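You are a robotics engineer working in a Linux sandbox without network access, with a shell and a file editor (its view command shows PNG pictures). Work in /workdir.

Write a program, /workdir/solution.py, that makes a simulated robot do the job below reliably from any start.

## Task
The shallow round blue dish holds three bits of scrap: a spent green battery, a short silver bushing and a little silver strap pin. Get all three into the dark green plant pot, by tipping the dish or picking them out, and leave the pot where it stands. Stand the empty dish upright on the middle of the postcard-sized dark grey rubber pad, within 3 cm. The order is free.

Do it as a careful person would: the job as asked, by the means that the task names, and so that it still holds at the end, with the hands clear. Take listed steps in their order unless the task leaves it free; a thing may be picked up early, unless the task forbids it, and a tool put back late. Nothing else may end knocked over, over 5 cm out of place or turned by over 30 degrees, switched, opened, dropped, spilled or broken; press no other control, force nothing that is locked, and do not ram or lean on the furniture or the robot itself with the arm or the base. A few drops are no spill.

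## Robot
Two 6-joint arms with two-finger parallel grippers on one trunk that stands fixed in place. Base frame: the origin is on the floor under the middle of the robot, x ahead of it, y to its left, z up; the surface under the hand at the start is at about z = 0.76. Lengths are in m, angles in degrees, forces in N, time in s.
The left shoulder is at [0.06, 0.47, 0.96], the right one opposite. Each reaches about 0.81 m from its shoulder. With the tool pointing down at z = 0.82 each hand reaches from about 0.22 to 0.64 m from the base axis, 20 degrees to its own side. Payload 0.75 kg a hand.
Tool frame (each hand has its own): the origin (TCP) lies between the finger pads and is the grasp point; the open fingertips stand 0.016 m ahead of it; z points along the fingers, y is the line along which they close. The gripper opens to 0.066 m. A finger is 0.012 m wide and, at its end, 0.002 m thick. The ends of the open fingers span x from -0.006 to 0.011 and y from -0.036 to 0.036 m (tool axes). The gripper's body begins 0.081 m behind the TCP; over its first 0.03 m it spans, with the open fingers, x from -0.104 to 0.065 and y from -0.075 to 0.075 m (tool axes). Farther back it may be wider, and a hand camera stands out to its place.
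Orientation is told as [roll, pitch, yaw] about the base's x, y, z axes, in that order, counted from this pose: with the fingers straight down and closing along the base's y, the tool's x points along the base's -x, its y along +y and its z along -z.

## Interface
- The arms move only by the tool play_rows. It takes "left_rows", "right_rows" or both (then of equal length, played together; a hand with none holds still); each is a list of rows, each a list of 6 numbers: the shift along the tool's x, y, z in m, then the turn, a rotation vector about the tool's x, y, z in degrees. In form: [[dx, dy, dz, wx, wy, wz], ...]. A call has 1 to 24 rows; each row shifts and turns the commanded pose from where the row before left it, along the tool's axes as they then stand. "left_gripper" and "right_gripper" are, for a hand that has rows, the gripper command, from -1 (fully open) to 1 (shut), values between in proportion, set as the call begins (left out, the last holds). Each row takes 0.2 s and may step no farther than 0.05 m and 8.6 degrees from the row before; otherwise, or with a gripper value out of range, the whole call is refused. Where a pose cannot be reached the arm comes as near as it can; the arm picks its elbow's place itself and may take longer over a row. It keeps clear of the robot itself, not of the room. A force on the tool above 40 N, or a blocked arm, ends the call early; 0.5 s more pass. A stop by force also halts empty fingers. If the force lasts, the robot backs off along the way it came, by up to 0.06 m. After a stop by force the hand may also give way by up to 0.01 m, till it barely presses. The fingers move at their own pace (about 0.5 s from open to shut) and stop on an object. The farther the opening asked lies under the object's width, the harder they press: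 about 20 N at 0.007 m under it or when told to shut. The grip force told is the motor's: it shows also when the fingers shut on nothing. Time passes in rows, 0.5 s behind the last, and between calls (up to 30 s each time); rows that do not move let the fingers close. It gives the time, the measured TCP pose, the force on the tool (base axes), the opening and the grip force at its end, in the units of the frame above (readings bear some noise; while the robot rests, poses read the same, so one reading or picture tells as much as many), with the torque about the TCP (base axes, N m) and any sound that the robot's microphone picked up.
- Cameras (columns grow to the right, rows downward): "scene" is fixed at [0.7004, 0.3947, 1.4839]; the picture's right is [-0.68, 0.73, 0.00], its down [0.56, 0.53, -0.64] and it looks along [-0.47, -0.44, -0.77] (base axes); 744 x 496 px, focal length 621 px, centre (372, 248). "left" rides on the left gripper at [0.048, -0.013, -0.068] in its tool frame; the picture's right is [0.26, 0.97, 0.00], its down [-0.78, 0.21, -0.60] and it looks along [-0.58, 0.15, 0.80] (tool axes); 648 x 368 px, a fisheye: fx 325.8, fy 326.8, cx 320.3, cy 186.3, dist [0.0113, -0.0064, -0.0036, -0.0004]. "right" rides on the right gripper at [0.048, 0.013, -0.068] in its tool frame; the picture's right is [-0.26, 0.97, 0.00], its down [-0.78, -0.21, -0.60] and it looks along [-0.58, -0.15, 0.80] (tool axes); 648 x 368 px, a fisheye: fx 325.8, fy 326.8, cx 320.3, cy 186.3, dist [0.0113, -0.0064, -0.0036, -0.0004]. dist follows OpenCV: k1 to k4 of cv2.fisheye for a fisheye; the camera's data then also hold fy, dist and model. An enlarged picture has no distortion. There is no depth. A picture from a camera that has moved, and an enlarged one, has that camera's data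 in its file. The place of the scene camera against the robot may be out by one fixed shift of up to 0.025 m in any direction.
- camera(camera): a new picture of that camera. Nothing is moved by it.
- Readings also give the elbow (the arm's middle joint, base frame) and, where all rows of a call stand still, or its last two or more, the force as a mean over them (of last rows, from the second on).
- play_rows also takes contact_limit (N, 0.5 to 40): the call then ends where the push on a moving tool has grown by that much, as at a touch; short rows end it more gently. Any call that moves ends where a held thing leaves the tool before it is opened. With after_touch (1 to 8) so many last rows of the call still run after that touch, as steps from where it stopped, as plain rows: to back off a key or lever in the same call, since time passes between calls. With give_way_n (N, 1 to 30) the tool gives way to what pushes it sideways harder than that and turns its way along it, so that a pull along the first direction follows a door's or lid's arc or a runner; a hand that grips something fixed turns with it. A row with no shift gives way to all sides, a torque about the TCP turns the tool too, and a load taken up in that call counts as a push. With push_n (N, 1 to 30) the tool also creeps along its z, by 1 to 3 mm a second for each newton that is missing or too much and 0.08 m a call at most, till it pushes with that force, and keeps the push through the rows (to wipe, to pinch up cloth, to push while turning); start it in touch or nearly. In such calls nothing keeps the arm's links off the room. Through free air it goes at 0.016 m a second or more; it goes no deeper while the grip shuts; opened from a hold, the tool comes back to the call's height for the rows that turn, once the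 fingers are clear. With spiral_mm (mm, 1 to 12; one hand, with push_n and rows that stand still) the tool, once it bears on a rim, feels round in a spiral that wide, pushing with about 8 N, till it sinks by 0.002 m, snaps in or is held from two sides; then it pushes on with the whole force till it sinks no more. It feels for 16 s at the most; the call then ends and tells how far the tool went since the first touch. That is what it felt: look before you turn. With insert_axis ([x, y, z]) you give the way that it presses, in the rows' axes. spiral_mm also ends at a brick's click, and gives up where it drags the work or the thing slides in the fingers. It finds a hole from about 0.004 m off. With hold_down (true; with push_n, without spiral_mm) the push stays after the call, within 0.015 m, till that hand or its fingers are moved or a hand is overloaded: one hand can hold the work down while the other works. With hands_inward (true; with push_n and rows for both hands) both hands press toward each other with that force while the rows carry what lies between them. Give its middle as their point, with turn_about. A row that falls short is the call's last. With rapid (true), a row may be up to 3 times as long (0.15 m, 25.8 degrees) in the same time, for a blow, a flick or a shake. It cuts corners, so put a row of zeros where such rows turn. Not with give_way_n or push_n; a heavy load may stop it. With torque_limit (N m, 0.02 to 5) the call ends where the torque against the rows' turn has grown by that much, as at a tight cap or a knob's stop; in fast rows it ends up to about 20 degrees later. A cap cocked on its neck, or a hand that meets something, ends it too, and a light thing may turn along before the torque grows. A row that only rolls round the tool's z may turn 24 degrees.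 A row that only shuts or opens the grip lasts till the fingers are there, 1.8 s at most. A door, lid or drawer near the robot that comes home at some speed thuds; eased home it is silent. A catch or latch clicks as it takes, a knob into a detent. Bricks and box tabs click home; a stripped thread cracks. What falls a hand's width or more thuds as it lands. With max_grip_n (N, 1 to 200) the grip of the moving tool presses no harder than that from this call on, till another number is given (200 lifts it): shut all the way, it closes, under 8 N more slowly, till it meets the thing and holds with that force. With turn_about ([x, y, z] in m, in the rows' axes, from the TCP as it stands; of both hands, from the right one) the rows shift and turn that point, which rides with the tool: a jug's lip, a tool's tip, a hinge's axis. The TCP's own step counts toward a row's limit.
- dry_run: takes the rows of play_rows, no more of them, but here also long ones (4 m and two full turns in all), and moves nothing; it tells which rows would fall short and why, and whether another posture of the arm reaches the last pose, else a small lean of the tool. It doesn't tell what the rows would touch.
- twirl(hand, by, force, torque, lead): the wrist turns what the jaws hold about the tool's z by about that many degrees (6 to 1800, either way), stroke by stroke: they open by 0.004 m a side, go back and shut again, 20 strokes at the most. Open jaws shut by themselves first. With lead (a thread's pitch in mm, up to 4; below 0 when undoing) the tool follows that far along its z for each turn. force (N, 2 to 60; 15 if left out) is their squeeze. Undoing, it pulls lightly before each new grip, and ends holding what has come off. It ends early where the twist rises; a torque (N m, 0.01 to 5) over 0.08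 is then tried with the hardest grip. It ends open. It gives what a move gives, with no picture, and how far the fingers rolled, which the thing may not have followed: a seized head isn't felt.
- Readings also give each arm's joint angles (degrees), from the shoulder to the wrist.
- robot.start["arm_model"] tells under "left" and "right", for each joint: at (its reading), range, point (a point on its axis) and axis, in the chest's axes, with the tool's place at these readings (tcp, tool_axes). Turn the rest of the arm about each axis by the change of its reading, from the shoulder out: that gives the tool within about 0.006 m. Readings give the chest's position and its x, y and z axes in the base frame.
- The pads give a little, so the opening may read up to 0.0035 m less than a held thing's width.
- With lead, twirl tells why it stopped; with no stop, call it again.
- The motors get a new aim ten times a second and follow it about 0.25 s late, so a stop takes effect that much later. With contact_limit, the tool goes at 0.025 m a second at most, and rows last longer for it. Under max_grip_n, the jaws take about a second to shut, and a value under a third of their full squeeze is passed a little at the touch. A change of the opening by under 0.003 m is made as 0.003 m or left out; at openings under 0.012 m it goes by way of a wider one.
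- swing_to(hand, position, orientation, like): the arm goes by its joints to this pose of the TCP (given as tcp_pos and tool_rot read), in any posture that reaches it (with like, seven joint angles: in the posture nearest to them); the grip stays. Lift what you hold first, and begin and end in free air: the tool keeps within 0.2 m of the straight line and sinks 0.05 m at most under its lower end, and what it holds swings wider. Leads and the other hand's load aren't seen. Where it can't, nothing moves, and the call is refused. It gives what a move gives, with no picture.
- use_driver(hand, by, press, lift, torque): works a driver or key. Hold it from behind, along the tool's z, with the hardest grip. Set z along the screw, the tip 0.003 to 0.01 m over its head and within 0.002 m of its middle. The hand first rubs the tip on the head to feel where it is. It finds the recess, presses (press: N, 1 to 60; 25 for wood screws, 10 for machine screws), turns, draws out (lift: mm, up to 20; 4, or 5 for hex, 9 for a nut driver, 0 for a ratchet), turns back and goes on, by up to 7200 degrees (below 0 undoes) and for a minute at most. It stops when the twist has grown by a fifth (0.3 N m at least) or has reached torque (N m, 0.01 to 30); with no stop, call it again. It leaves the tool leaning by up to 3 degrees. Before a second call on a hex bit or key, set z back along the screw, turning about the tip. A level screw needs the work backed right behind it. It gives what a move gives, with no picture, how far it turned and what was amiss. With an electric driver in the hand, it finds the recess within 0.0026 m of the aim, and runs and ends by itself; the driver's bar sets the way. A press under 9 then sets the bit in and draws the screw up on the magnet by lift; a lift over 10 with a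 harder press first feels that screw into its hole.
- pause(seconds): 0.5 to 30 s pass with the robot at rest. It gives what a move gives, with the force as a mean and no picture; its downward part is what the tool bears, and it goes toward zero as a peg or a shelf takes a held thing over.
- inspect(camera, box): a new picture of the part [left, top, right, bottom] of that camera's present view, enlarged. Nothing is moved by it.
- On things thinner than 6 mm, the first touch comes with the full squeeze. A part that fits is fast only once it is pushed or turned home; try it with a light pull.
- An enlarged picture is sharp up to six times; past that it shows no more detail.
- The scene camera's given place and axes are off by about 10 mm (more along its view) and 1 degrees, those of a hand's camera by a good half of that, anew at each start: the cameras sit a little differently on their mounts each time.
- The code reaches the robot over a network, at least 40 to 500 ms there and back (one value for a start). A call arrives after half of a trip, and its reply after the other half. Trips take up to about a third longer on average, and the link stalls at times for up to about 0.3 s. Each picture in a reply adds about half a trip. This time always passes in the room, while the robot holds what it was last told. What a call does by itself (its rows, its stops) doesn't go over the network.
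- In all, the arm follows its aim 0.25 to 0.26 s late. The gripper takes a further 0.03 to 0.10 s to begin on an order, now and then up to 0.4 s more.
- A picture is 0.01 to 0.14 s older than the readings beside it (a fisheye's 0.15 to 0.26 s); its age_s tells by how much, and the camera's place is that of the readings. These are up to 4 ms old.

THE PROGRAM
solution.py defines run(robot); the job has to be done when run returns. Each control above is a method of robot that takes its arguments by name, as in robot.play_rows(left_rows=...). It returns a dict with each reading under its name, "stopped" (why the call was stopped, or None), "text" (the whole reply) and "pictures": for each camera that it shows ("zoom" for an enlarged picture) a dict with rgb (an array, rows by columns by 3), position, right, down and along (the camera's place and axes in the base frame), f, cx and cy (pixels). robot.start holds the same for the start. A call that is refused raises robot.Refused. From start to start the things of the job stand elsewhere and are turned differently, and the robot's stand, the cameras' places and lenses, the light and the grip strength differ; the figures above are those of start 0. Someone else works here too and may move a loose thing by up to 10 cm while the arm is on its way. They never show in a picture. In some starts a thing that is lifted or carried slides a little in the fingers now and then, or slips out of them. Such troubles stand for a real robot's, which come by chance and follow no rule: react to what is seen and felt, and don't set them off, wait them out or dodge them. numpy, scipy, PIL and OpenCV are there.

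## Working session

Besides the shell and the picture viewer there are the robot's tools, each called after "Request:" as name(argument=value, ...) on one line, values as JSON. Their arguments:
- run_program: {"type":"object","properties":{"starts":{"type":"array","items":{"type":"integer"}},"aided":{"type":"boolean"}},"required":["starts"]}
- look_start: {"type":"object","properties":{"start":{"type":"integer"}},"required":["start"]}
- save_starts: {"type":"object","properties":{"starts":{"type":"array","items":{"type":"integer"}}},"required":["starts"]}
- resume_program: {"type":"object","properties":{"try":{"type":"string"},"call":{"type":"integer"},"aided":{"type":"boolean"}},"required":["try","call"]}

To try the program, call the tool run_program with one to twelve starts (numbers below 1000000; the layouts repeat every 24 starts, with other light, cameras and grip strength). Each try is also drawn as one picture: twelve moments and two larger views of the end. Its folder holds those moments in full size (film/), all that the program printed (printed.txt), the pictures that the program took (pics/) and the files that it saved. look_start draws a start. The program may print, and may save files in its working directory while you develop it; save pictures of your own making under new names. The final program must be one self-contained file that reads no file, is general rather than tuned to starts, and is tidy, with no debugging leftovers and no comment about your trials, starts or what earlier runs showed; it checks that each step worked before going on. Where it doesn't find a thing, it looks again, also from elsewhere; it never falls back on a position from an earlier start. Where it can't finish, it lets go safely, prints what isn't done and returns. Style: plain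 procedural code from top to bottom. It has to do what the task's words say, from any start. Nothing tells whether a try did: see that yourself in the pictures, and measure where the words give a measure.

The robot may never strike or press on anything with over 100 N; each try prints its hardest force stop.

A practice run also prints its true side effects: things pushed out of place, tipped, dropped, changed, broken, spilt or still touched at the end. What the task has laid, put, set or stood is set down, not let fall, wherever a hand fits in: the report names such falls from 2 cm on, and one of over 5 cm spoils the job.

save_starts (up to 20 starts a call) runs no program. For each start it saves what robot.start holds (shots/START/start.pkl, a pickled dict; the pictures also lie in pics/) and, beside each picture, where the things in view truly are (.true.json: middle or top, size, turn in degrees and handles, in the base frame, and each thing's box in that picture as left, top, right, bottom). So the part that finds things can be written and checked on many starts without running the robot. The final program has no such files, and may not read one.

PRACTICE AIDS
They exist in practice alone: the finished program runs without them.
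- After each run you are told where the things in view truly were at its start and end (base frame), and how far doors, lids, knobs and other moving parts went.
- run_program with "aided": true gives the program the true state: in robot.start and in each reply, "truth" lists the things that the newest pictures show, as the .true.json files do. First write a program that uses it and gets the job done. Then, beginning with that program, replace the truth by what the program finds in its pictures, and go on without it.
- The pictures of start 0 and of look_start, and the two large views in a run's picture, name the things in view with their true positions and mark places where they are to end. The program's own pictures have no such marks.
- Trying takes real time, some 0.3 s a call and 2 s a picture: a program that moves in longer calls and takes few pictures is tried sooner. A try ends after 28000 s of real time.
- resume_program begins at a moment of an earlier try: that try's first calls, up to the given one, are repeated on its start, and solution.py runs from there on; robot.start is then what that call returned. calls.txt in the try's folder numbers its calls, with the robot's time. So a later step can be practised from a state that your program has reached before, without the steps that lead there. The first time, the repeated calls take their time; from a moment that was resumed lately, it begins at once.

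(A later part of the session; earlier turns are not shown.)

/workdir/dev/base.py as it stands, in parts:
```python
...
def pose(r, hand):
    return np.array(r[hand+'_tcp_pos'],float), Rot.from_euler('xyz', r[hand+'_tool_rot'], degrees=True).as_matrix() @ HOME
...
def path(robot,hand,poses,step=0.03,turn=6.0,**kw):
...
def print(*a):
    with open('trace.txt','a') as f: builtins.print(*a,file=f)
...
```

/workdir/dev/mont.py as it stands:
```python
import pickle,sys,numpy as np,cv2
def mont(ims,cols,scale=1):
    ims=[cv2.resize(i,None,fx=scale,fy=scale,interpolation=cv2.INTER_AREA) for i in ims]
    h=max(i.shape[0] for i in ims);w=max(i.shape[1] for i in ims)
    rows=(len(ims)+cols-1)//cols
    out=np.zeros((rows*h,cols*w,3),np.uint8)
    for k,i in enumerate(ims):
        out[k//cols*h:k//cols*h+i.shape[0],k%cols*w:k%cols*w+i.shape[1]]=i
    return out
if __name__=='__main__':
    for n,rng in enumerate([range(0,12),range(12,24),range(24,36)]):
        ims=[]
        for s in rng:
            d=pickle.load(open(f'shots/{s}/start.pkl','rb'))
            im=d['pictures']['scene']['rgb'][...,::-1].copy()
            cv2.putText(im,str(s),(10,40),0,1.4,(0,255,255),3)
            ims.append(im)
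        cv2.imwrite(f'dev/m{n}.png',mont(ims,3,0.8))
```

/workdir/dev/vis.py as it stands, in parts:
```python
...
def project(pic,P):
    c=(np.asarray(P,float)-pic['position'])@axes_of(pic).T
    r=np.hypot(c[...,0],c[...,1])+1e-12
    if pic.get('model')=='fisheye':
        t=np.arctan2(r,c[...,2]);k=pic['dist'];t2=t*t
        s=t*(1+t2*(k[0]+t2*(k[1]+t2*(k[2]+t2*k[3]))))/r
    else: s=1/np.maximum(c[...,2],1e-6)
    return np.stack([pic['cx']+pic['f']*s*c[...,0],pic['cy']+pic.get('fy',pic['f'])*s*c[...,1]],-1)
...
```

View /workdir/dev/a.png

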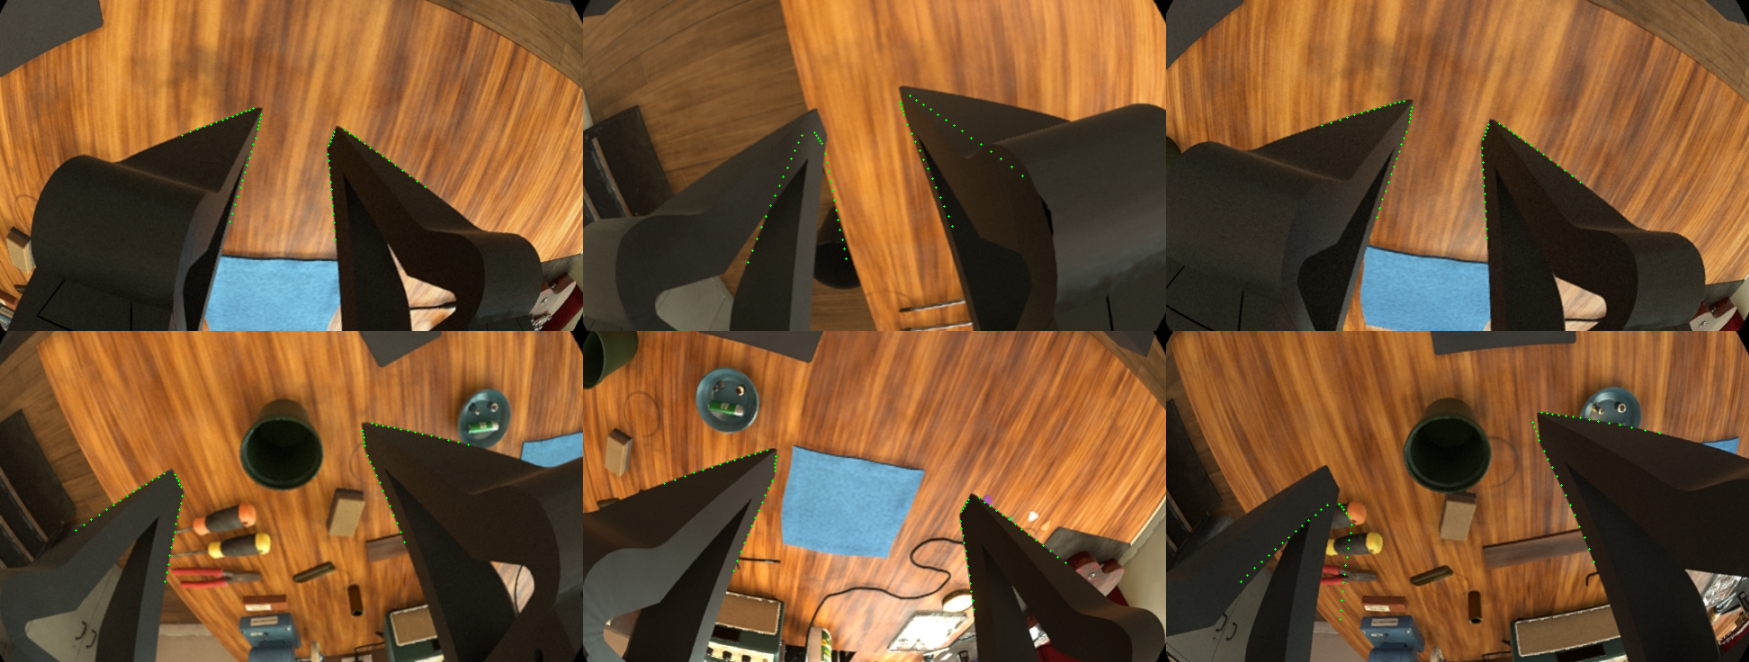

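```bash
cd /workdir; mkdir -p src; cat > src/1_head.py <<'E'
"""Empty the blue dish into the plant pot, bit by bit, and stand the dish on the rubber pad.

The scene camera tells roughly where dish, pot and pad stand. Every grasp and every release is then
aimed with the hand's own camera, relative to the fingertips that it sees, because the arm's readings
are too loose for things of a centimetre. Lengths are in m and angles in degrees.
"""
import cv2
import numpy as np
from scipy.ndimage import gaussian_filter1d, map_coordinates
from scipy.spatial.transform import Rotation

HANDS = ("left", "right")
UP = np.array([0.0, 0.0, 1.0])
TABLE_Z = 0.76
ZONE = (0.18, 0.72, -0.42, 0.48)         # x and y range of the bench that the hands can work on
BITS = 3

# Round things: (radius, depth under the rim) of rings on their outline, the rim first.
DISH = {"rings": [(0.0445, 0.0)], "height": 0.0235}
POT = {"rings": [(0.0415, 0.0), (0.0410, 0.012), (0.0310, 0.085)], "height": 0.085}
DISH_DEPTH = 0.0168                      # from the rim down to the floor inside
DISH_FLOOR_RADIUS = 0.033
DISH_WALL_LEAN = 30.0
PAD_SIZE = (0.16, 0.092)
BATTERY_LENGTH, BATTERY_RADIUS = 0.05, 0.007

# The hand, in tool axes. A finger's y counts outward from its gripping face.
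TIP = np.array([0.0027, 0.0, 0.0155])
FINGER_OUTLINE = np.array([[0.0163, 0.0179, -0.025], [0.0074, 0.0025, 0.0155], [0.0074, 0.0, 0.0155],
                           [-0.0020, 0.0, 0.0155], [-0.0158, 0.0036, -0.025]])
KNUCKLE = np.array([[x, y, z] for x in (-0.024, 0.021) for y in (0.004, 0.036) for z in (-0.034, -0.06)])
FULL_OPENING = 0.066


E
cat > src/2_vision.py <<'E'
# ---------------------------------------------------------------- pictures

def axes_of(pic):
    return np.array([pic["right"], pic["down"], pic["along"]], float)


def project(pic, points):
    """Pixels at which the points show."""
    c = (np.asarray(points, float) - pic["position"]) @ axes_of(pic).T
    if pic.get("model") == "fisheye":
        off_axis = np.hypot(c[..., 0], c[..., 1]) + 1e-12
        angle = np.arctan2(off_axis, c[..., 2])
        scale = angle * np.polyval([*pic["dist"][::-1], 1.0], np.minimum(angle, 1.4) ** 2) / off_axis
    else:
        scale = 1.0 / np.maximum(c[..., 2], 1e-3)
    return np.stack([pic["cx"] + pic["f"] * scale * c[..., 0],
                     pic["cy"] + pic.get("fy", pic["f"]) * scale * c[..., 1]], -1)


def moved_camera(pic, rotation, shift):
    """The same picture with its camera turned about the origin and then shifted."""
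    turned = {key: rotation @ pic[key] for key in ("right", "down", "along")}
    return {**pic, **turned, "position": rotation @ pic["position"] + shift}


def prepared(pic):
    """Adds what the finders need: how wood-coloured each pixel is, and which pixels may be used."""
    rgb = cv2.GaussianBlur(pic["rgb"].astype(np.float32), (0, 0), 0.7)
    warmth = 2 * rgb[..., 0] - rgb[..., 1] - rgb[..., 2]
    usable = np.zeros(warmth.shape, np.float32)
    usable[2:-2, 2:-2] = 1
    return {**pic, "smooth": rgb, "warmth": warmth / max(np.percentile(warmth, 85), 60.0), "usable": usable}


def sample(field, pixels):
    return map_coordinates(field, [pixels[..., 1], pixels[..., 0]], order=1, cval=0.0)


def top_view(pic, zone, z, cell):
    """The picture as it lies on the level plane z: colours, usable cells and each cell's place."""
    x, y = np.meshgrid(np.arange(zone[0], zone[1], cell), np.arange(zone[2], zone[3], cell), indexing="ij")
    places = np.stack([x, y, np.full_like(x, z)], -1)
    pixels = project(pic, places).astype(np.float32)
    rgb = cv2.remap(pic["smooth"], pixels, None, cv2.INTER_LINEAR)
    return rgb, cv2.remap(pic["usable"], pixels, None, cv2.INTER_LINEAR) > 0.99, places


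def ramp(value, zero, one):
    return np.clip((value - zero) / (one - zero), 0.0, 1.0)


def likeness(rgb, name):
    """From 0 to 1, how well each colour suits the named thing."""
    r, g, b = rgb[..., 0], rgb[..., 1], rgb[..., 2]
    total = r + g + b + 20
    if name == "dish":
        return ramp((g + b - 2 * r) / total, -0.04, 0.06) * ramp((b - g) / total, -0.09, -0.04) * ramp(total, 70, 120)
    if name == "pot":
        return ramp((g - b) / total, 0.03, 0.08) * ramp((r - g) / total, 0.07, 0.01) * ramp(total, 300, 220)
    if name == "battery":
        return ramp((g - np.maximum(r, b)) / total, 0.05, 0.12)
    return ramp(np.abs(r - b) / total, 0.17, 0.11) * ramp((g - (r + b) / 2) / total, 0.05, 0.025) * ramp(total, 480, 380)


def edges_along(pic, pixels, normals, reach):
    """The strongest step from a thing out to the warmer wood, within reach of each pixel along its normal."""
    offsets = np.arange(-reach - 2, reach + 2.01, 0.5)
    line = pixels[:, None] + normals[:, None] * offsets[None, :, None]
    slope = 10 * gaussian_filter1d(sample(pic["warmth"], line), 2.0, axis=1, order=1)
    slope *= gaussian_filter1d(sample(pic["usable"], line), 2.0, axis=1) > 0.97
    row, peak = np.arange(len(line)), np.argmax(slope[:, 4:-4], axis=1) + 4
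    before, at, after = slope[row, peak - 1], slope[row, peak], slope[row, peak + 1]
    between = np.clip(0.5 * (before - after) / np.minimum(before - 2 * at + after, -1e-9), -1, 1)
    return pixels + normals * (offsets[peak] + 0.5 * between)[:, None], at > 0.12


def fit_outline(pic, outline, guess, spread, reach):
    """Fits a model's parameters so that its outline lies on the picture's edges.

    outline(parameters) gives a function from parameters to pixels, and the outward normals there.
    Returns the parameters, the share of the outline that is in view, and the share of that on an edge.
    """
    guess, spread = np.array(guess, float), np.array(spread, float)
    now = guess.copy()
    for window in (reach, reach, max(reach / 2, 4), max(reach / 4, 3), 3):
        pixels_at, normals = outline(now)
        edges, found = edges_along(pic, pixels_at(now), normals, window)
        for tolerance in (window, window / 2, window / 4, window / 4):
            pixels = pixels_at(now)
            miss = ((edges - pixels) * normals).sum(1)
            slopes = np.stack([((pixels_at(now + 0.01 * step) - pixels) * normals).sum(1) * 100
                               for step in np.diag(spread)], 1)
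            weight = found / (1 + (miss / tolerance) ** 2) ** 2 / 4
            pull = slopes.T @ (weight * miss) - (now - guess) / spread
            now += spread * np.linalg.solve(slopes.T @ (weight[:, None] * slopes) + np.eye(len(now)), pull)
    pixels = pixels_at(now)
    in_view = sample(pic["usable"], pixels) > 0.99
    on_edge = found & in_view & (np.abs(((edges - pixels) * normals).sum(1)) < 1.8)
    return now, in_view.mean(), on_edge.sum() / max(in_view.sum(), 1)


def convex_outline(pic, placed):
    """An outline for fit_outline: the convex hull of the points that placed(parameters) gives."""
    def outline(parameters):
        pixels = project(pic, placed(parameters))
        corners = cv2.convexHull(pixels.astype(np.float32), returnPoints=False)[:, 0]
        following = np.roll(corners, -1)
        sides = pixels[following] - pixels[corners]
        lengths = np.linalg.norm(sides, axis=1) + 1e-9
        along = np.linspace(0, lengths.sum(), 120, endpoint=False)
        side = np.searchsorted(np.cumsum(lengths), along, side="right")
        part = ((along - (np.cumsum(lengths) - lengths)[side]) / lengths[side])[:, None]

        def pixels_at(other):
            points = placed(other)
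            return project(pic, points[corners[side]] * (1 - part) + points[following[side]] * part)
        return pixels_at, (sides[:, ::-1] * [1, -1] / lengths[:, None])[side]
    return outline


def circle(radius, count=72):
    angle = np.linspace(0, 2 * np.pi, count, endpoint=False)
    return radius * np.stack([np.cos(angle), np.sin(angle), 0 * angle], 1)


def best_places(pic, name, zone, z, shapes):
    """Where a patch of the thing's colour has one of the shapes, best first: [(place, index of the shape)]."""
    rgb, usable, places = top_view(pic, zone, z, 0.003)
    colour, usable = (likeness(rgb, name) * usable).astype(np.float32), usable.astype(np.float32)
    scores = []
    for shape in shapes:
        around = cv2.dilate(shape, np.ones((9, 9), np.uint8)) - cv2.dilate(shape, np.ones((3, 3), np.uint8))
        share = []
        for mask, least in ((shape, 0.5), (around, 0.3)):
            kernel = mask.astype(np.float32) / mask.sum()
            seen = cv2.filter2D(usable, -1, kernel, borderType=cv2.BORDER_CONSTANT)
            share.append(cv2.filter2D(colour, -1, kernel, borderType=cv2.BORDER_CONSTANT) / np.maximum(seen, least))
        scores.append(share[0] - share[1])
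    score, which = np.max(scores, 0), np.argmax(scores, 0)
    found = []
    while len(found) < 3 and score.max() > 0.3:
        cell = np.unravel_index(np.argmax(score), score.shape)
        found.append((places[cell], which[cell]))
        score[np.linalg.norm(places - places[cell], axis=-1) < 0.05] = 0
    return found


def shape_cells():
    return np.mgrid[-36:37, -36:37] * 0.003


def find_round(pic, name, zone=ZONE):
    """The middle of the dish's or the pot's rim, and the picture with its camera set level by that rim.

    A hand's camera may lean by some degrees against its readings; it is turned back about the fingertips.
    """
    thing = DISH if name == "dish" else POT
    rings = np.vstack([circle(radius) - depth * UP for radius, depth in thing["rings"]])
    disc = (np.hypot(*shape_cells()) < thing["rings"][0][0]).astype(np.uint8)
    in_hand = "tip" in pic
    pivot = pic["tip"] if in_hand else np.zeros(3)
    spread = [0.02, 0.02, 0.012, 0.05, 0.05] if in_hand else [0.02, 0.02, 1e-4, 1e-6, 1e-6]

    def lean(v):
        return Rotation.from_rotvec([v[3], v[4], 0.0]).as_matrix()

    outline = convex_outline(pic, lambda v: (rings + v[:3] - pivot) @ lean(v).T + pivot)
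    for place, _ in best_places(pic, name, zone, TABLE_Z + thing["height"], [disc]):
        reach = 0.013 * pic["f"] / np.linalg.norm(place - pic["position"])
        v, in_view, on_edge = fit_outline(pic, outline, [*place, 0, 0], spread, reach)
        if in_view > 0.45 and on_edge > 0.6:
            return v[:3], moved_camera(pic, lean(v).T, pivot - lean(v).T @ pivot)
    return None, pic


def find_pad(pic, dish=None):
    """The middle of the pad. What the dish hides of it is left out."""
    if dish is not None:
        usable = pic["usable"].copy()
        hidden = project(pic, np.vstack([dish + circle(0.048), dish + circle(0.036) - DISH["height"] * UP]))
        cv2.fillConvexPoly(usable, cv2.convexHull(np.round(hidden).astype(np.int32)), 0)
        pic = {**pic, "usable": usable}
    x, y = shape_cells()
    turns = np.radians(np.arange(0, 180, 10))
    shapes = [((np.abs(x * np.cos(a) + y * np.sin(a)) < PAD_SIZE[0] / 2)
               & (np.abs(y * np.cos(a) - x * np.sin(a)) < PAD_SIZE[1] / 2)).astype(np.uint8) for a in turns]
    corners = np.array([[a * PAD_SIZE[0] / 2, b * PAD_SIZE[1] / 2, 0.0] for a in (-1, 1) for b in (-1, 1)])
    z = TABLE_Z + 0.002
    outline = convex_outline(pic, lambda v: v[3] * corners @ about_z(np.degrees(v[2])).T + [v[0], v[1], z])
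    for place, which in best_places(pic, "pad", ZONE, z, shapes):
        reach = 0.012 * pic["f"] / np.linalg.norm(place - pic["position"])
        v, in_view, on_edge = fit_outline(pic, outline, [*place[:2], turns[which], 1.0], [0.02, 0.02, 0.2, 0.03], reach)
        if in_view > 0.4 and on_edge > 0.55:
            return np.array([v[0], v[1], z])
    return None


def finger_points(points, opening, side):
    return (points + [0.0, opening / 2, 0.0]) * [1, side, 1]


def fit_mount(pic, opening):
    """How the hand's camera truly sits: (rotation, shift) in tool axes, from the fingers' outline, or None.

    The picture's camera has to be given in tool axes.
    """
    points, ahead, sides = [], [], []
    for side in (-1, 1):
        corners = finger_points(FINGER_OUTLINE, opening, side)
        for first, parts in ((0, np.linspace(0.1, 0.97, 14)), (2, np.linspace(0.2, 0.8, 6)), (3, np.linspace(0.05, 0.7, 12))):
            for part in parts:
                points.append(corners[first] + part * (corners[first + 1] - corners[first]))
                ahead.append(points[-1] + 0.01 * (corners[first + 1] - corners[first]))
                sides.append([-side, side])
    points = np.array(points)
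    normals = (project(pic, ahead) - project(pic, points))[:, ::-1] * sides
    normals /= np.linalg.norm(normals, axis=1, keepdims=True)

    shifts = np.mgrid[-7:8, -7:8, -6:7].reshape(3, -1).T * [0.0015, 0.0015, 0.0025] @ axes_of(pic)
    pixels = project(pic, points + shifts[:, None])
    contrast = sample(pic["warmth"], pixels + 4 * normals) - sample(pic["warmth"], pixels - 4 * normals)
    shift = shifts[np.argmax(np.clip(contrast, -0.3, 0.3).mean(1))]

    def pixels_at(v):
        return project(pic, Rotation.from_rotvec(v[3:]).apply(points) + v[:3])

    v, _, on_edge = fit_outline(pic, lambda _: (pixels_at, normals), [*shift, 0, 0, 0], [0.005] * 3 + [0.01] * 3, 8)
    if on_edge < 0.75:
        return None
    back = Rotation.from_rotvec(-v[3:]).as_matrix()
    return back, -back @ v[:3]


E
cat > dev/t_scene.py <<'E'
import sys,pickle,json,time;sys.path.insert(0,'dev')
from base import rz as about_z,pose
from mont import mont
exec(open('src/1_head.py').read()+open('src/2_vision.py').read())
np.set_printoptions(suppress=True,precision=1,linewidth=200)
_fo=fit_outline;Q=[]
def fit_outline(*a):
    r=_fo(*a);Q.append(r);return r
import glob
E=[];X=[];bad=0
for f in sorted(glob.glob('shots/*'),key=lambda s:int(s[6:])):
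    r=pickle.load(open(f+'/start.pkl','rb'));T={t['name']:t for t in json.load(open(f+'/pics/000_scene.true.json'))['things']}
    pic=prepared(r['pictures']['scene']);t0=time.time()
    Q.clear();d=find_round(pic,'dish')[0];qd=[round(q[2],2) for q in Q];Q.clear();p=find_round(pic,'pot')[0];qp=[round(q[2],2) for q in Q];Q.clear();a=find_pad(pic,d);qa=[round(q[2],2) for q in Q]
    e=[(x[:2]-T[n]['centre'][:2])*1000 if x is not None else np.array([np.nan]*2) for x,n in((d,'pick dish'),(p,'plant pot'),(a,'parts pad'))]
    ms=[]
    for h in HANDS:
        P,R=pose(r,h);c=moved_camera(prepared(r['pictures'][h]),R.T,-R.T@P);Q.clear();m=fit_mount(c,r[h+'_grip_width']);ms.append(round(Q[0][2],2))
        if m is not None:X.append([h=='left',*Q[0][0]])
    E.append(np.r_[e[0],e[1]-e[0],e[2]-e[0]])
    if min(qd+qp+qa+[1])<0.75 or not np.isfinite(E[-1]).all() or np.abs(E[-1][2:]).max()>10 or '-v' in sys.argv: print(f,E[-1],*map(lambda q:list(map(float,q)),(qd,qp,qa,ms)),round(time.time()-t0,1))
print('std',np.nanstd(E,0),'max',np.nanmax(np.abs(E),0));X=np.array(X)
for k in(1,0):print('mount',(X[:,0]==k).sum(),X[X[:,0]==k,1:].mean(0)*1000,X[X[:,0]==k,1:].std(0)*1000,np.abs(X[X[:,0]==k,1:]).max(0)*1000)
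E
python3 dev/t_scene.py -v
```

```text
shots/0 [ 10.1 -10.8   0.7 -12.3  -3.5  -7.2] [0.66] [0.72] [0.8] [0.75, 0.92] 1.7
shots/1 [nan nan nan nan nan nan] [0.39] [0.45, 0.22] [0.88] [0.84, 0.95] 1.3
shots/2 [ 15.2 -11.5  -4.2   2.8  -1.2   0.9] [1.0] [0.69] [1.0] [0.75, 0.84] 2.1
shots/3 [-13.7  -9.3  -9.6  -8.3  -7.6  -1.5] [0.72] [0.72] [1.0] [0.98, 0.95] 2.1
shots/4 [nan nan nan nan nan nan] [0.5] [0.64] [1.0] [0.81, 0.47] 2.1
shots/5 [ 11.2 -37.3   1.2  -9.7   1.   -7.3] [1.0] [0.95] [0.99] [0.8, 0.97] 2.1
shots/6 [-14.9   4.1 -10.5 -10.6 -10.6   1.5] [0.61] [0.75] [1.0] [0.84, 0.91] 1.9
shots/7 [  1.1 -11.5  -1.3  -8.1  -2.5  -8.1] [0.71] [0.71] [1.0] [0.84, 0.61] 1.9
shots/8 [-6.9 -7.1  2.8  0.5  4.3 -4.4] [1.0] [0.72] [0.81] [0.75, 0.88] 1.7
shots/9 [nan nan nan nan nan nan] [0.5] [0.58, 0.23] [0.88] [0.88, 1.0] 1.8
shots/10 [-22.1   8.5   1.3  -4.   -2.2  -7.1] [0.71] [0.62] [1.0] [0.72, 0.81] 1.5
shots/11 [-10.1   0.4  -3.2   5.3   0.3  -0.2] [1.0] [0.91] [0.99] [0.94, 0.92] 1.8
shots/12 [nan nan nan nan nan nan] [0.52] [0.61] [1.0] [0.78, 0.92] 1.6
shots/13 [nan nan nan nan nan nan] [0.45, 0.35] [0.49, 0.51] [0.99] [0.81, 0.91] 2.0
shots/14 [-5.  -2.4 -3.2 -0.4 -4.4 -1.2] [0.97] [0.75] [1.0] [0.97, 0.91] 2.1
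shots/15 [-10.3   3.1  -4.5  -2.6  -5.8   3.6] [0.62] [0.7] [1.0] [0.88, 0.89] 2.2
shots/16 [nan nan nan nan nan nan] [0.5] [0.59, 0.2] [1.0] [0.84, 0.84] 2.2
shots/17 [19.2 -2.  -1.9 -1.1  3.5 -4. ] [1.0] [0.71] [0.99] [0.78, 0.7] 2.1
shots/18 [ 3.  14.4 -1.6 -1.3 -1.5 -0.1] [1.0] [1.0] [1.0] [0.95, 0.8] 2.1
shots/19 [-19.9  16.7   nan   nan  -4.7  -4.4] [0.62] [0.54] [0.99] [0.53, 0.92] 2.1
shots/20 [11.1 -8.3  2.2 -6.6 -2.1 -8.4] [0.72] [1.0] [1.0] [0.86, 0.89] 1.6
shots/21 [ -9.2 -15.   -2.1   0.6   0.1  -1. ] [1.0] [0.89] [1.0] [0.86, 0.8] 1.5
shots/22 [ 16.8  10.8 -10.3  -4.9  -9.4  -3.4] [0.75] [0.61] [0.98] [0.84, 0.97] 1.4
shots/23 [nan nan nan nan nan nan] [0.43, 0.16, 0.42] [0.44, 0.23] [0.99] [0.77, 0.89] 1.5
shots/24 [ 9.1 -9.9 -0.4 -5.  -2.2 -1.8] [1.0] [1.0] [0.99] [0.92, 0.94] 1.5
shots/25 [nan nan nan nan nan nan] [0.52, 0.3, 0.23] [0.56] [0.99] [0.91, 0.92] 1.6
shots/26 [-1.7  4.6 -0.7  2.4  4.7  0.2] [1.0] [0.93] [1.0] [0.69, 0.77] 1.7
shots/27 [nan nan nan nan nan nan] [0.47, 0.3, 0.2] [0.54] [1.0] [0.94, 0.98] 1.5
shots/28 [ 4.3  8.8 -3.  -1.9 -1.7  1.5] [0.93] [0.73] [1.0] [0.88, 0.84] 1.8
shots/29 [11.4  8.6 -5.4 -6.9 -5.3 -3.3] [0.64] [0.68] [0.97] [0.86, 0.97] 1.9
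shots/30 [nan nan nan nan nan nan] [0.57, 0.22, 0.17] [0.73] [0.99] [0.88, 0.91] 1.9
shots/31 [-0.7 25.8  nan  nan -9.9 -7.2] [0.62] [0.56] [1.0] [0.64, 0.75] 1.8
shots/32 [ 1.1  0.5  1.3 -3.7 -3.  -3.7] [0.73] [0.63] [0.87] [0.67, 0.8] 1.6
shots/33 [nan nan nan nan nan nan] [0.49, 0.24] [0.57, 0.08] [0.99] [0.72, 1.0] 2.1
shots/34 [nan nan nan nan nan nan] [0.52, 0.28, 0.25] [0.52] [1.0] [0.59, 0.73] 1.8
shots/35 [nan nan nan nan nan nan] [0.51] [0.66] [1.0] [0.78, 0.89] 2.1
shots/36 [-12.    3.1   0.1   2.1   0.    0.9] [1.0] [0.98] [0.99] [0.77, 0.95] 2.1
shots/37 [nan nan nan nan nan nan] [0.54, 0.28, 0.27] [0.55] [0.99] [0.98, 0.94] 2.2
shots/38 [-6.9  6.9  1.5 -3.1 -0.3 -3.3] [1.0] [0.99] [1.0] [0.78, 0.95] 2.1
shots/39 [-4.9 -6.5 -2.7 -8.1 -4.3 -1.5] [0.68] [0.74] [1.0] [0.89, 0.88] 2.1
std [11.3 12.3  3.7  4.6  3.9  3.3] max [22.1 37.3 10.5 12.3 10.6  8.4]
mount 33 [ 0.9 -0.6 -0.5 -0.8  1.   1.4] [4.7 3.5 5.6 2.7 2.7 3.9] [11.3  9.  13.1  6.4  4.9  8. ]
mount 36 [-0.1 -1.3  1.9  1.4  0.1 -0.8] [4.7 3.6 5.  3.3 2.1 5. ] [11.5 10.4 16.  10.7  4.2 13.1]
```

```bash
cd /workdir; cat > dev/t_dbg.py <<'E'
import sys,pickle,json,time;sys.path.insert(0,'dev')
from base import rz as about_z,pose
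from mont import mont
exec(open('src/1_head.py').read()+open('src/2_vision.py').read())
np.set_printoptions(suppress=True,precision=4,linewidth=200)
_fo=fit_outline;ims=[]
def fit_outline(pic,outline,g,s,reach):
    r=_fo(pic,outline,g,s,reach)
    f0,_=outline(np.array(g,float));f,n=outline(r[0]);px=f(r[0]);e,ok=edges_along(pic,px,n,3);c=px.mean(0).round().astype(int)
    im=cv2.resize(cv2.getRectSubPix(pic['rgb'][...,::-1].copy(),(121,121),tuple(c.astype(float))),None,fx=3,fy=3,interpolation=cv2.INTER_CUBIC)
    for P,col in((f0(np.array(g,float))[::3],(255,255,255)),(px,(0,255,0)),(e[ok],(0,0,255))):
        for u in P: cv2.circle(im,tuple(((u-c+60.5)*3-0.5).round().astype(int)),1,col,-1)
    if first: ims.append(im);first.clear()
    return r
for s in (1,13,23,19):
    r=pickle.load(open(f'shots/{s}/start.pkl','rb'));pic=prepared(r['pictures']['scene'])
    for n in('dish','pot'): first=[1];find_round(pic,n)
cv2.imwrite('dev/a.png',mont(ims,4,1))
E
python3 dev/t_dbg.py
```

```text
(no output)
```

View /workdir/dev/a.png

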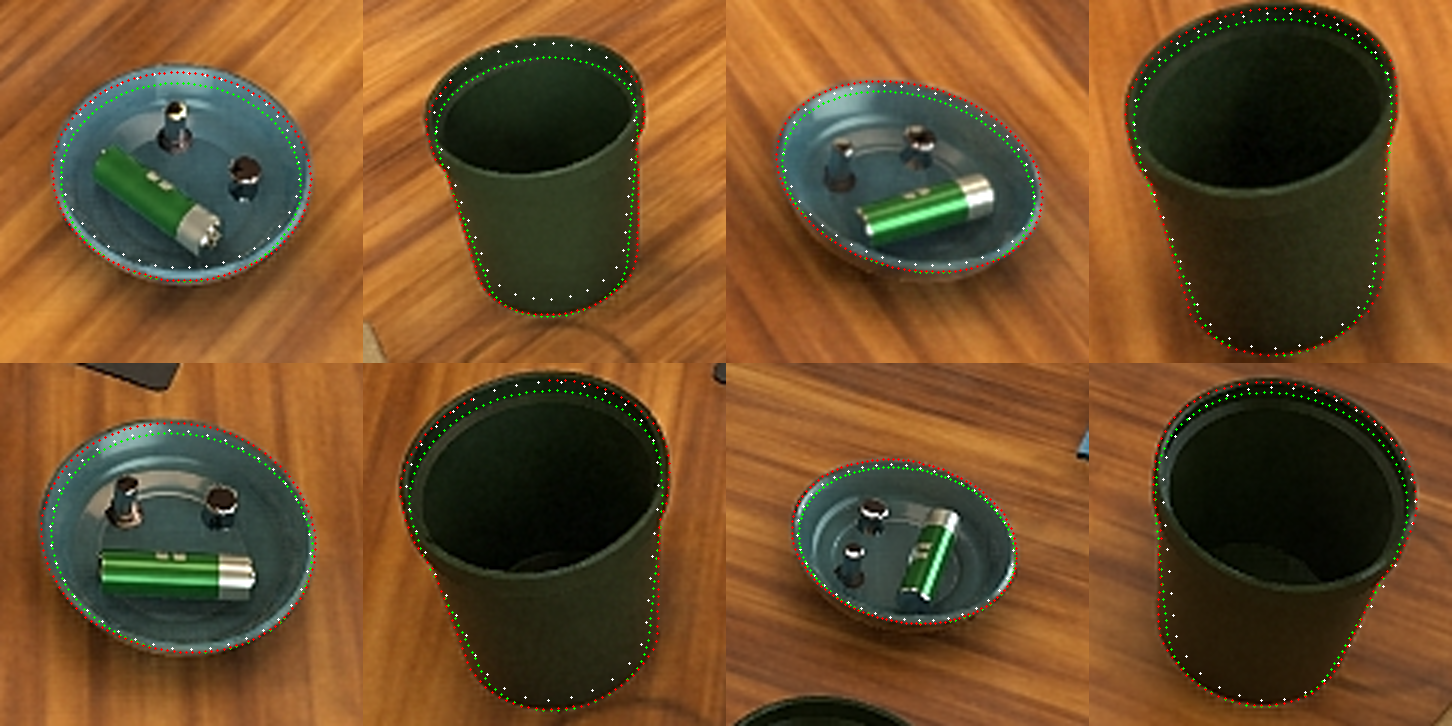

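```bash
cd /workdir; ls; ls dev src runs | head -80; cat src/1_head.py; cat src/2_vision.py
```

```text
dev
pics
runs
shots
solution.py
src
start0
dev:
a.png
b.png
base.py
c1.py
f1.py
f2.py
j1.py
k1.py
lm.py
m0.png
m1.png
m2.png
m2.py
mont.py
pm.py
t_dbg.py
t_scene.py
vis.py

runs:
003_start0
004_start0
004_start1
005_start2
005_start3
005_start4
005_start5
005_start6
005_start7
005_start8
005_start9
006_start10
006_start11
006_start12
006_start4
007_start0
007_start1
007_start3

src:
1_head.py
2_vision.py
"""Empty the blue dish into the plant pot, bit by bit, and stand the dish on the rubber pad.

The scene camera tells roughly where dish, pot and pad stand. Every grasp and every release is then
aimed with the hand's own camera, relative to the fingertips that it sees, because the arm's readings
are too loose for things of a centimetre. Lengths are in m and angles in degrees.
"""
import cv2
import numpy as np
from scipy.ndimage import gaussian_filter1d, map_coordinates
from scipy.spatial.transform import Rotation

HANDS = ("left", "right")
UP = np.array([0.0, 0.0, 1.0])
TABLE_Z = 0.76
ZONE = (0.18, 0.72, -0.42, 0.48)         # x and y range of the bench that the hands can work on
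BITS = 3

# Round things: (radius, depth under the rim) of rings on their outline, the rim first.
DISH = {"rings": [(0.0445, 0.0)], "height": 0.0235}
POT = {"rings": [(0.0415, 0.0), (0.0410, 0.012), (0.0310, 0.085)], "height": 0.085}
DISH_DEPTH = 0.0168                      # from the rim down to the floor inside
DISH_FLOOR_RADIUS = 0.033
DISH_WALL_LEAN = 30.0
PAD_SIZE = (0.16, 0.092)
BATTERY_LENGTH, BATTERY_RADIUS = 0.05, 0.007

# The hand, in tool axes. A finger's y counts outward from its gripping face.
TIP = np.array([0.0027, 0.0, 0.0155])
FINGER_OUTLINE = np.array([[0.0163, 0.0179, -0.025], [0.0074, 0.0025, 0.0155], [0.0074, 0.0, 0.0155],
                           [-0.0020, 0.0, 0.0155], [-0.0158, 0.0036, -0.025]])
KNUCKLE = np.array([[x, y, z] for x in (-0.024, 0.021) for y in (0.004, 0.036) for z in (-0.034, -0.06)])
FULL_OPENING = 0.066


# ---------------------------------------------------------------- pictures

def axes_of(pic):
    return np.array([pic["right"], pic["down"], pic["along"]], float)


def project(pic, points):
    """Pixels at which the points show."""
    c = (np.asarray(points, float) - pic["position"]) @ axes_of(pic).T
    if pic.get("model") == "fisheye":
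        off_axis = np.hypot(c[..., 0], c[..., 1]) + 1e-12
        angle = np.arctan2(off_axis, c[..., 2])
        scale = angle * np.polyval([*pic["dist"][::-1], 1.0], np.minimum(angle, 1.4) ** 2) / off_axis
    else:
        scale = 1.0 / np.maximum(c[..., 2], 1e-3)
    return np.stack([pic["cx"] + pic["f"] * scale * c[..., 0],
                     pic["cy"] + pic.get("fy", pic["f"]) * scale * c[..., 1]], -1)


def moved_camera(pic, rotation, shift):
    """The same picture with its camera turned about the origin and then shifted."""
    turned = {key: rotation @ pic[key] for key in ("right", "down", "along")}
    return {**pic, **turned, "position": rotation @ pic["position"] + shift}


def prepared(pic):
    """Adds what the finders need: how wood-coloured each pixel is, and which pixels may be used."""
    rgb = cv2.GaussianBlur(pic["rgb"].astype(np.float32), (0, 0), 0.7)
    warmth = 2 * rgb[..., 0] - rgb[..., 1] - rgb[..., 2]
    usable = np.zeros(warmth.shape, np.float32)
    usable[2:-2, 2:-2] = 1
    return {**pic, "smooth": rgb, "warmth": warmth / max(np.percentile(warmth, 85), 60.0), "usable": usable}


def sample(field, pixels):
    return map_coordinates(field, [pixels[..., 1], pixels[..., 0]], order=1, cval=0.0)


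def top_view(pic, zone, z, cell):
    """The picture as it lies on the level plane z: colours, usable cells and each cell's place."""
    x, y = np.meshgrid(np.arange(zone[0], zone[1], cell), np.arange(zone[2], zone[3], cell), indexing="ij")
    places = np.stack([x, y, np.full_like(x, z)], -1)
    pixels = project(pic, places).astype(np.float32)
    rgb = cv2.remap(pic["smooth"], pixels, None, cv2.INTER_LINEAR)
    return rgb, cv2.remap(pic["usable"], pixels, None, cv2.INTER_LINEAR) > 0.99, places


def ramp(value, zero, one):
    return np.clip((value - zero) / (one - zero), 0.0, 1.0)


def likeness(rgb, name):
    """From 0 to 1, how well each colour suits the named thing."""
    r, g, b = rgb[..., 0], rgb[..., 1], rgb[..., 2]
    total = r + g + b + 20
    if name == "dish":
        return ramp((g + b - 2 * r) / total, -0.04, 0.06) * ramp((b - g) / total, -0.09, -0.04) * ramp(total, 70, 120)
    if name == "pot":
        return ramp((g - b) / total, 0.03, 0.08) * ramp((r - g) / total, 0.07, 0.01) * ramp(total, 300, 220)
    if name == "battery":
        return ramp((g - np.maximum(r, b)) / total, 0.05, 0.12)
    return ramp(np.abs(r - b) / total, 0.17, 0.11) * ramp((g - (r + b) / 2) / total, 0.05, 0.025) * ramp(total, 480, 380)


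def edges_along(pic, pixels, normals, reach):
    """The strongest step from a thing out to the warmer wood, within reach of each pixel along its normal."""
    offsets = np.arange(-reach - 2, reach + 2.01, 0.5)
    line = pixels[:, None] + normals[:, None] * offsets[None, :, None]
    slope = 10 * gaussian_filter1d(sample(pic["warmth"], line), 2.0, axis=1, order=1)
    slope *= gaussian_filter1d(sample(pic["usable"], line), 2.0, axis=1) > 0.97
    row, peak = np.arange(len(line)), np.argmax(slope[:, 4:-4], axis=1) + 4
    before, at, after = slope[row, peak - 1], slope[row, peak], slope[row, peak + 1]
    between = np.clip(0.5 * (before - after) / np.minimum(before - 2 * at + after, -1e-9), -1, 1)
    return pixels + normals * (offsets[peak] + 0.5 * between)[:, None], at > 0.12


def fit_outline(pic, outline, guess, spread, reach):
    """Fits a model's parameters so that its outline lies on the picture's edges.

    outline(parameters) gives a function from parameters to pixels, and the outward normals there.
    Returns the parameters, the share of the outline that is in view, and the share of that on an edge.
    """
    guess, spread = np.array(guess, float), np.array(spread, float)
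    now = guess.copy()
    for window in (reach, reach, max(reach / 2, 4), max(reach / 4, 3), 3):
        pixels_at, normals = outline(now)
        edges, found = edges_along(pic, pixels_at(now), normals, window)
        for tolerance in (window, window / 2, window / 4, window / 4):
            pixels = pixels_at(now)
            miss = ((edges - pixels) * normals).sum(1)
            slopes = np.stack([((pixels_at(now + 0.01 * step) - pixels) * normals).sum(1) * 100
                               for step in np.diag(spread)], 1)
            weight = found / (1 + (miss / tolerance) ** 2) ** 2 / 4
            pull = slopes.T @ (weight * miss) - (now - guess) / spread
            now += spread * np.linalg.solve(slopes.T @ (weight[:, None] * slopes) + np.eye(len(now)), pull)
    pixels = pixels_at(now)
    in_view = sample(pic["usable"], pixels) > 0.99
    on_edge = found & in_view & (np.abs(((edges - pixels) * normals).sum(1)) < 1.8)
    return now, in_view.mean(), on_edge.sum() / max(in_view.sum(), 1)


def convex_outline(pic, placed):
    """An outline for fit_outline: the convex hull of the points that placed(parameters) gives."""
    def outline(parameters):
        pixels = project(pic, placed(parameters))
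        corners = cv2.convexHull(pixels.astype(np.float32), returnPoints=False)[:, 0]
        following = np.roll(corners, -1)
        sides = pixels[following] - pixels[corners]
        lengths = np.linalg.norm(sides, axis=1) + 1e-9
        along = np.linspace(0, lengths.sum(), 120, endpoint=False)
        side = np.searchsorted(np.cumsum(lengths), along, side="right")
        part = ((along - (np.cumsum(lengths) - lengths)[side]) / lengths[side])[:, None]

        def pixels_at(other):
            points = placed(other)
            return project(pic, points[corners[side]] * (1 - part) + points[following[side]] * part)
        return pixels_at, (sides[:, ::-1] * [1, -1] / lengths[:, None])[side]
    return outline


def circle(radius, count=72):
    angle = np.linspace(0, 2 * np.pi, count, endpoint=False)
    return radius * np.stack([np.cos(angle), np.sin(angle), 0 * angle], 1)


def best_places(pic, name, zone, z, shapes):
    """Where a patch of the thing's colour has one of the shapes, best first: [(place, index of the shape)]."""
    rgb, usable, places = top_view(pic, zone, z, 0.003)
    colour, usable = (likeness(rgb, name) * usable).astype(np.float32), usable.astype(np.float32)
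    scores = []
    for shape in shapes:
        around = cv2.dilate(shape, np.ones((9, 9), np.uint8)) - cv2.dilate(shape, np.ones((3, 3), np.uint8))
        share = []
        for mask, least in ((shape, 0.5), (around, 0.3)):
            kernel = mask.astype(np.float32) / mask.sum()
            seen = cv2.filter2D(usable, -1, kernel, borderType=cv2.BORDER_CONSTANT)
            share.append(cv2.filter2D(colour, -1, kernel, borderType=cv2.BORDER_CONSTANT) / np.maximum(seen, least))
        scores.append(share[0] - share[1])
    score, which = np.max(scores, 0), np.argmax(scores, 0)
    found = []
    while len(found) < 3 and score.max() > 0.3:
        cell = np.unravel_index(np.argmax(score), score.shape)
        found.append((places[cell], which[cell]))
        score[np.linalg.norm(places - places[cell], axis=-1) < 0.05] = 0
    return found


def shape_cells():
    return np.mgrid[-36:37, -36:37] * 0.003


def find_round(pic, name, zone=ZONE):
    """The middle of the dish's or the pot's rim, and the picture with its camera set level by that rim.

    A hand's camera may lean by some degrees against its readings; it is turned back about the fingertips.
    """
    thing = DISH if name == "dish" else POT
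    rings = np.vstack([circle(radius) - depth * UP for radius, depth in thing["rings"]])
    disc = (np.hypot(*shape_cells()) < thing["rings"][0][0]).astype(np.uint8)
    in_hand = "tip" in pic
    pivot = pic["tip"] if in_hand else np.zeros(3)
    spread = [0.02, 0.02, 0.012, 0.05, 0.05] if in_hand else [0.02, 0.02, 1e-4, 1e-6, 1e-6]

    def lean(v):
        return Rotation.from_rotvec([v[3], v[4], 0.0]).as_matrix()

    outline = convex_outline(pic, lambda v: (rings + v[:3] - pivot) @ lean(v).T + pivot)
    for place, _ in best_places(pic, name, zone, TABLE_Z + thing["height"], [disc]):
        reach = 0.013 * pic["f"] / np.linalg.norm(place - pic["position"])
        v, in_view, on_edge = fit_outline(pic, outline, [*place, 0, 0], spread, reach)
        if in_view > 0.45 and on_edge > 0.6:
            return v[:3], moved_camera(pic, lean(v).T, pivot - lean(v).T @ pivot)
    return None, pic


def find_pad(pic, dish=None):
    """The middle of the pad. What the dish hides of it is left out."""
    if dish is not None:
        usable = pic["usable"].copy()
        hidden = project(pic, np.vstack([dish + circle(0.048), dish + circle(0.036) - DISH["height"] * UP]))
        cv2.fillConvexPoly(usable, cv2.convexHull(np.round(hidden).astype(np.int32)), 0)
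        pic = {**pic, "usable": usable}
    x, y = shape_cells()
    turns = np.radians(np.arange(0, 180, 10))
    shapes = [((np.abs(x * np.cos(a) + y * np.sin(a)) < PAD_SIZE[0] / 2)
               & (np.abs(y * np.cos(a) - x * np.sin(a)) < PAD_SIZE[1] / 2)).astype(np.uint8) for a in turns]
    corners = np.array([[a * PAD_SIZE[0] / 2, b * PAD_SIZE[1] / 2, 0.0] for a in (-1, 1) for b in (-1, 1)])
    z = TABLE_Z + 0.002
    outline = convex_outline(pic, lambda v: v[3] * corners @ about_z(np.degrees(v[2])).T + [v[0], v[1], z])
    for place, which in best_places(pic, "pad", ZONE, z, shapes):
        reach = 0.012 * pic["f"] / np.linalg.norm(place - pic["position"])
        v, in_view, on_edge = fit_outline(pic, outline, [*place[:2], turns[which], 1.0], [0.02, 0.02, 0.2, 0.03], reach)
        if in_view > 0.4 and on_edge > 0.55:
            return np.array([v[0], v[1], z])
    return None


def finger_points(points, opening, side):
    return (points + [0.0, opening / 2, 0.0]) * [1, side, 1]


def fit_mount(pic, opening):
    """How the hand's camera truly sits: (rotation, shift) in tool axes, from the fingers' outline, or None.

    The picture's camera has to be given in tool axes.
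    """
    points, ahead, sides = [], [], []
    for side in (-1, 1):
        corners = finger_points(FINGER_OUTLINE, opening, side)
        for first, parts in ((0, np.linspace(0.1, 0.97, 14)), (2, np.linspace(0.2, 0.8, 6)), (3, np.linspace(0.05, 0.7, 12))):
            for part in parts:
                points.append(corners[first] + part * (corners[first + 1] - corners[first]))
                ahead.append(points[-1] + 0.01 * (corners[first + 1] - corners[first]))
                sides.append([-side, side])
    points = np.array(points)
    normals = (project(pic, ahead) - project(pic, points))[:, ::-1] * sides
    normals /= np.linalg.norm(normals, axis=1, keepdims=True)

    shifts = np.mgrid[-7:8, -7:8, -6:7].reshape(3, -1).T * [0.0015, 0.0015, 0.0025] @ axes_of(pic)
    pixels = project(pic, points + shifts[:, None])
    contrast = sample(pic["warmth"], pixels + 4 * normals) - sample(pic["warmth"], pixels - 4 * normals)
    shift = shifts[np.argmax(np.clip(contrast, -0.3, 0.3).mean(1))]

    def pixels_at(v):
        return project(pic, Rotation.from_rotvec(v[3:]).apply(points) + v[:3])

    v, _, on_edge = fit_outline(pic, lambda _: (pixels_at, normals), [*shift, 0, 0, 0], [0.005] * 3 + [0.01] * 3, 8)
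    if on_edge < 0.75:
        return None
    back = Rotation.from_rotvec(-v[3:]).as_matrix()
    return back, -back @ v[:3]
```

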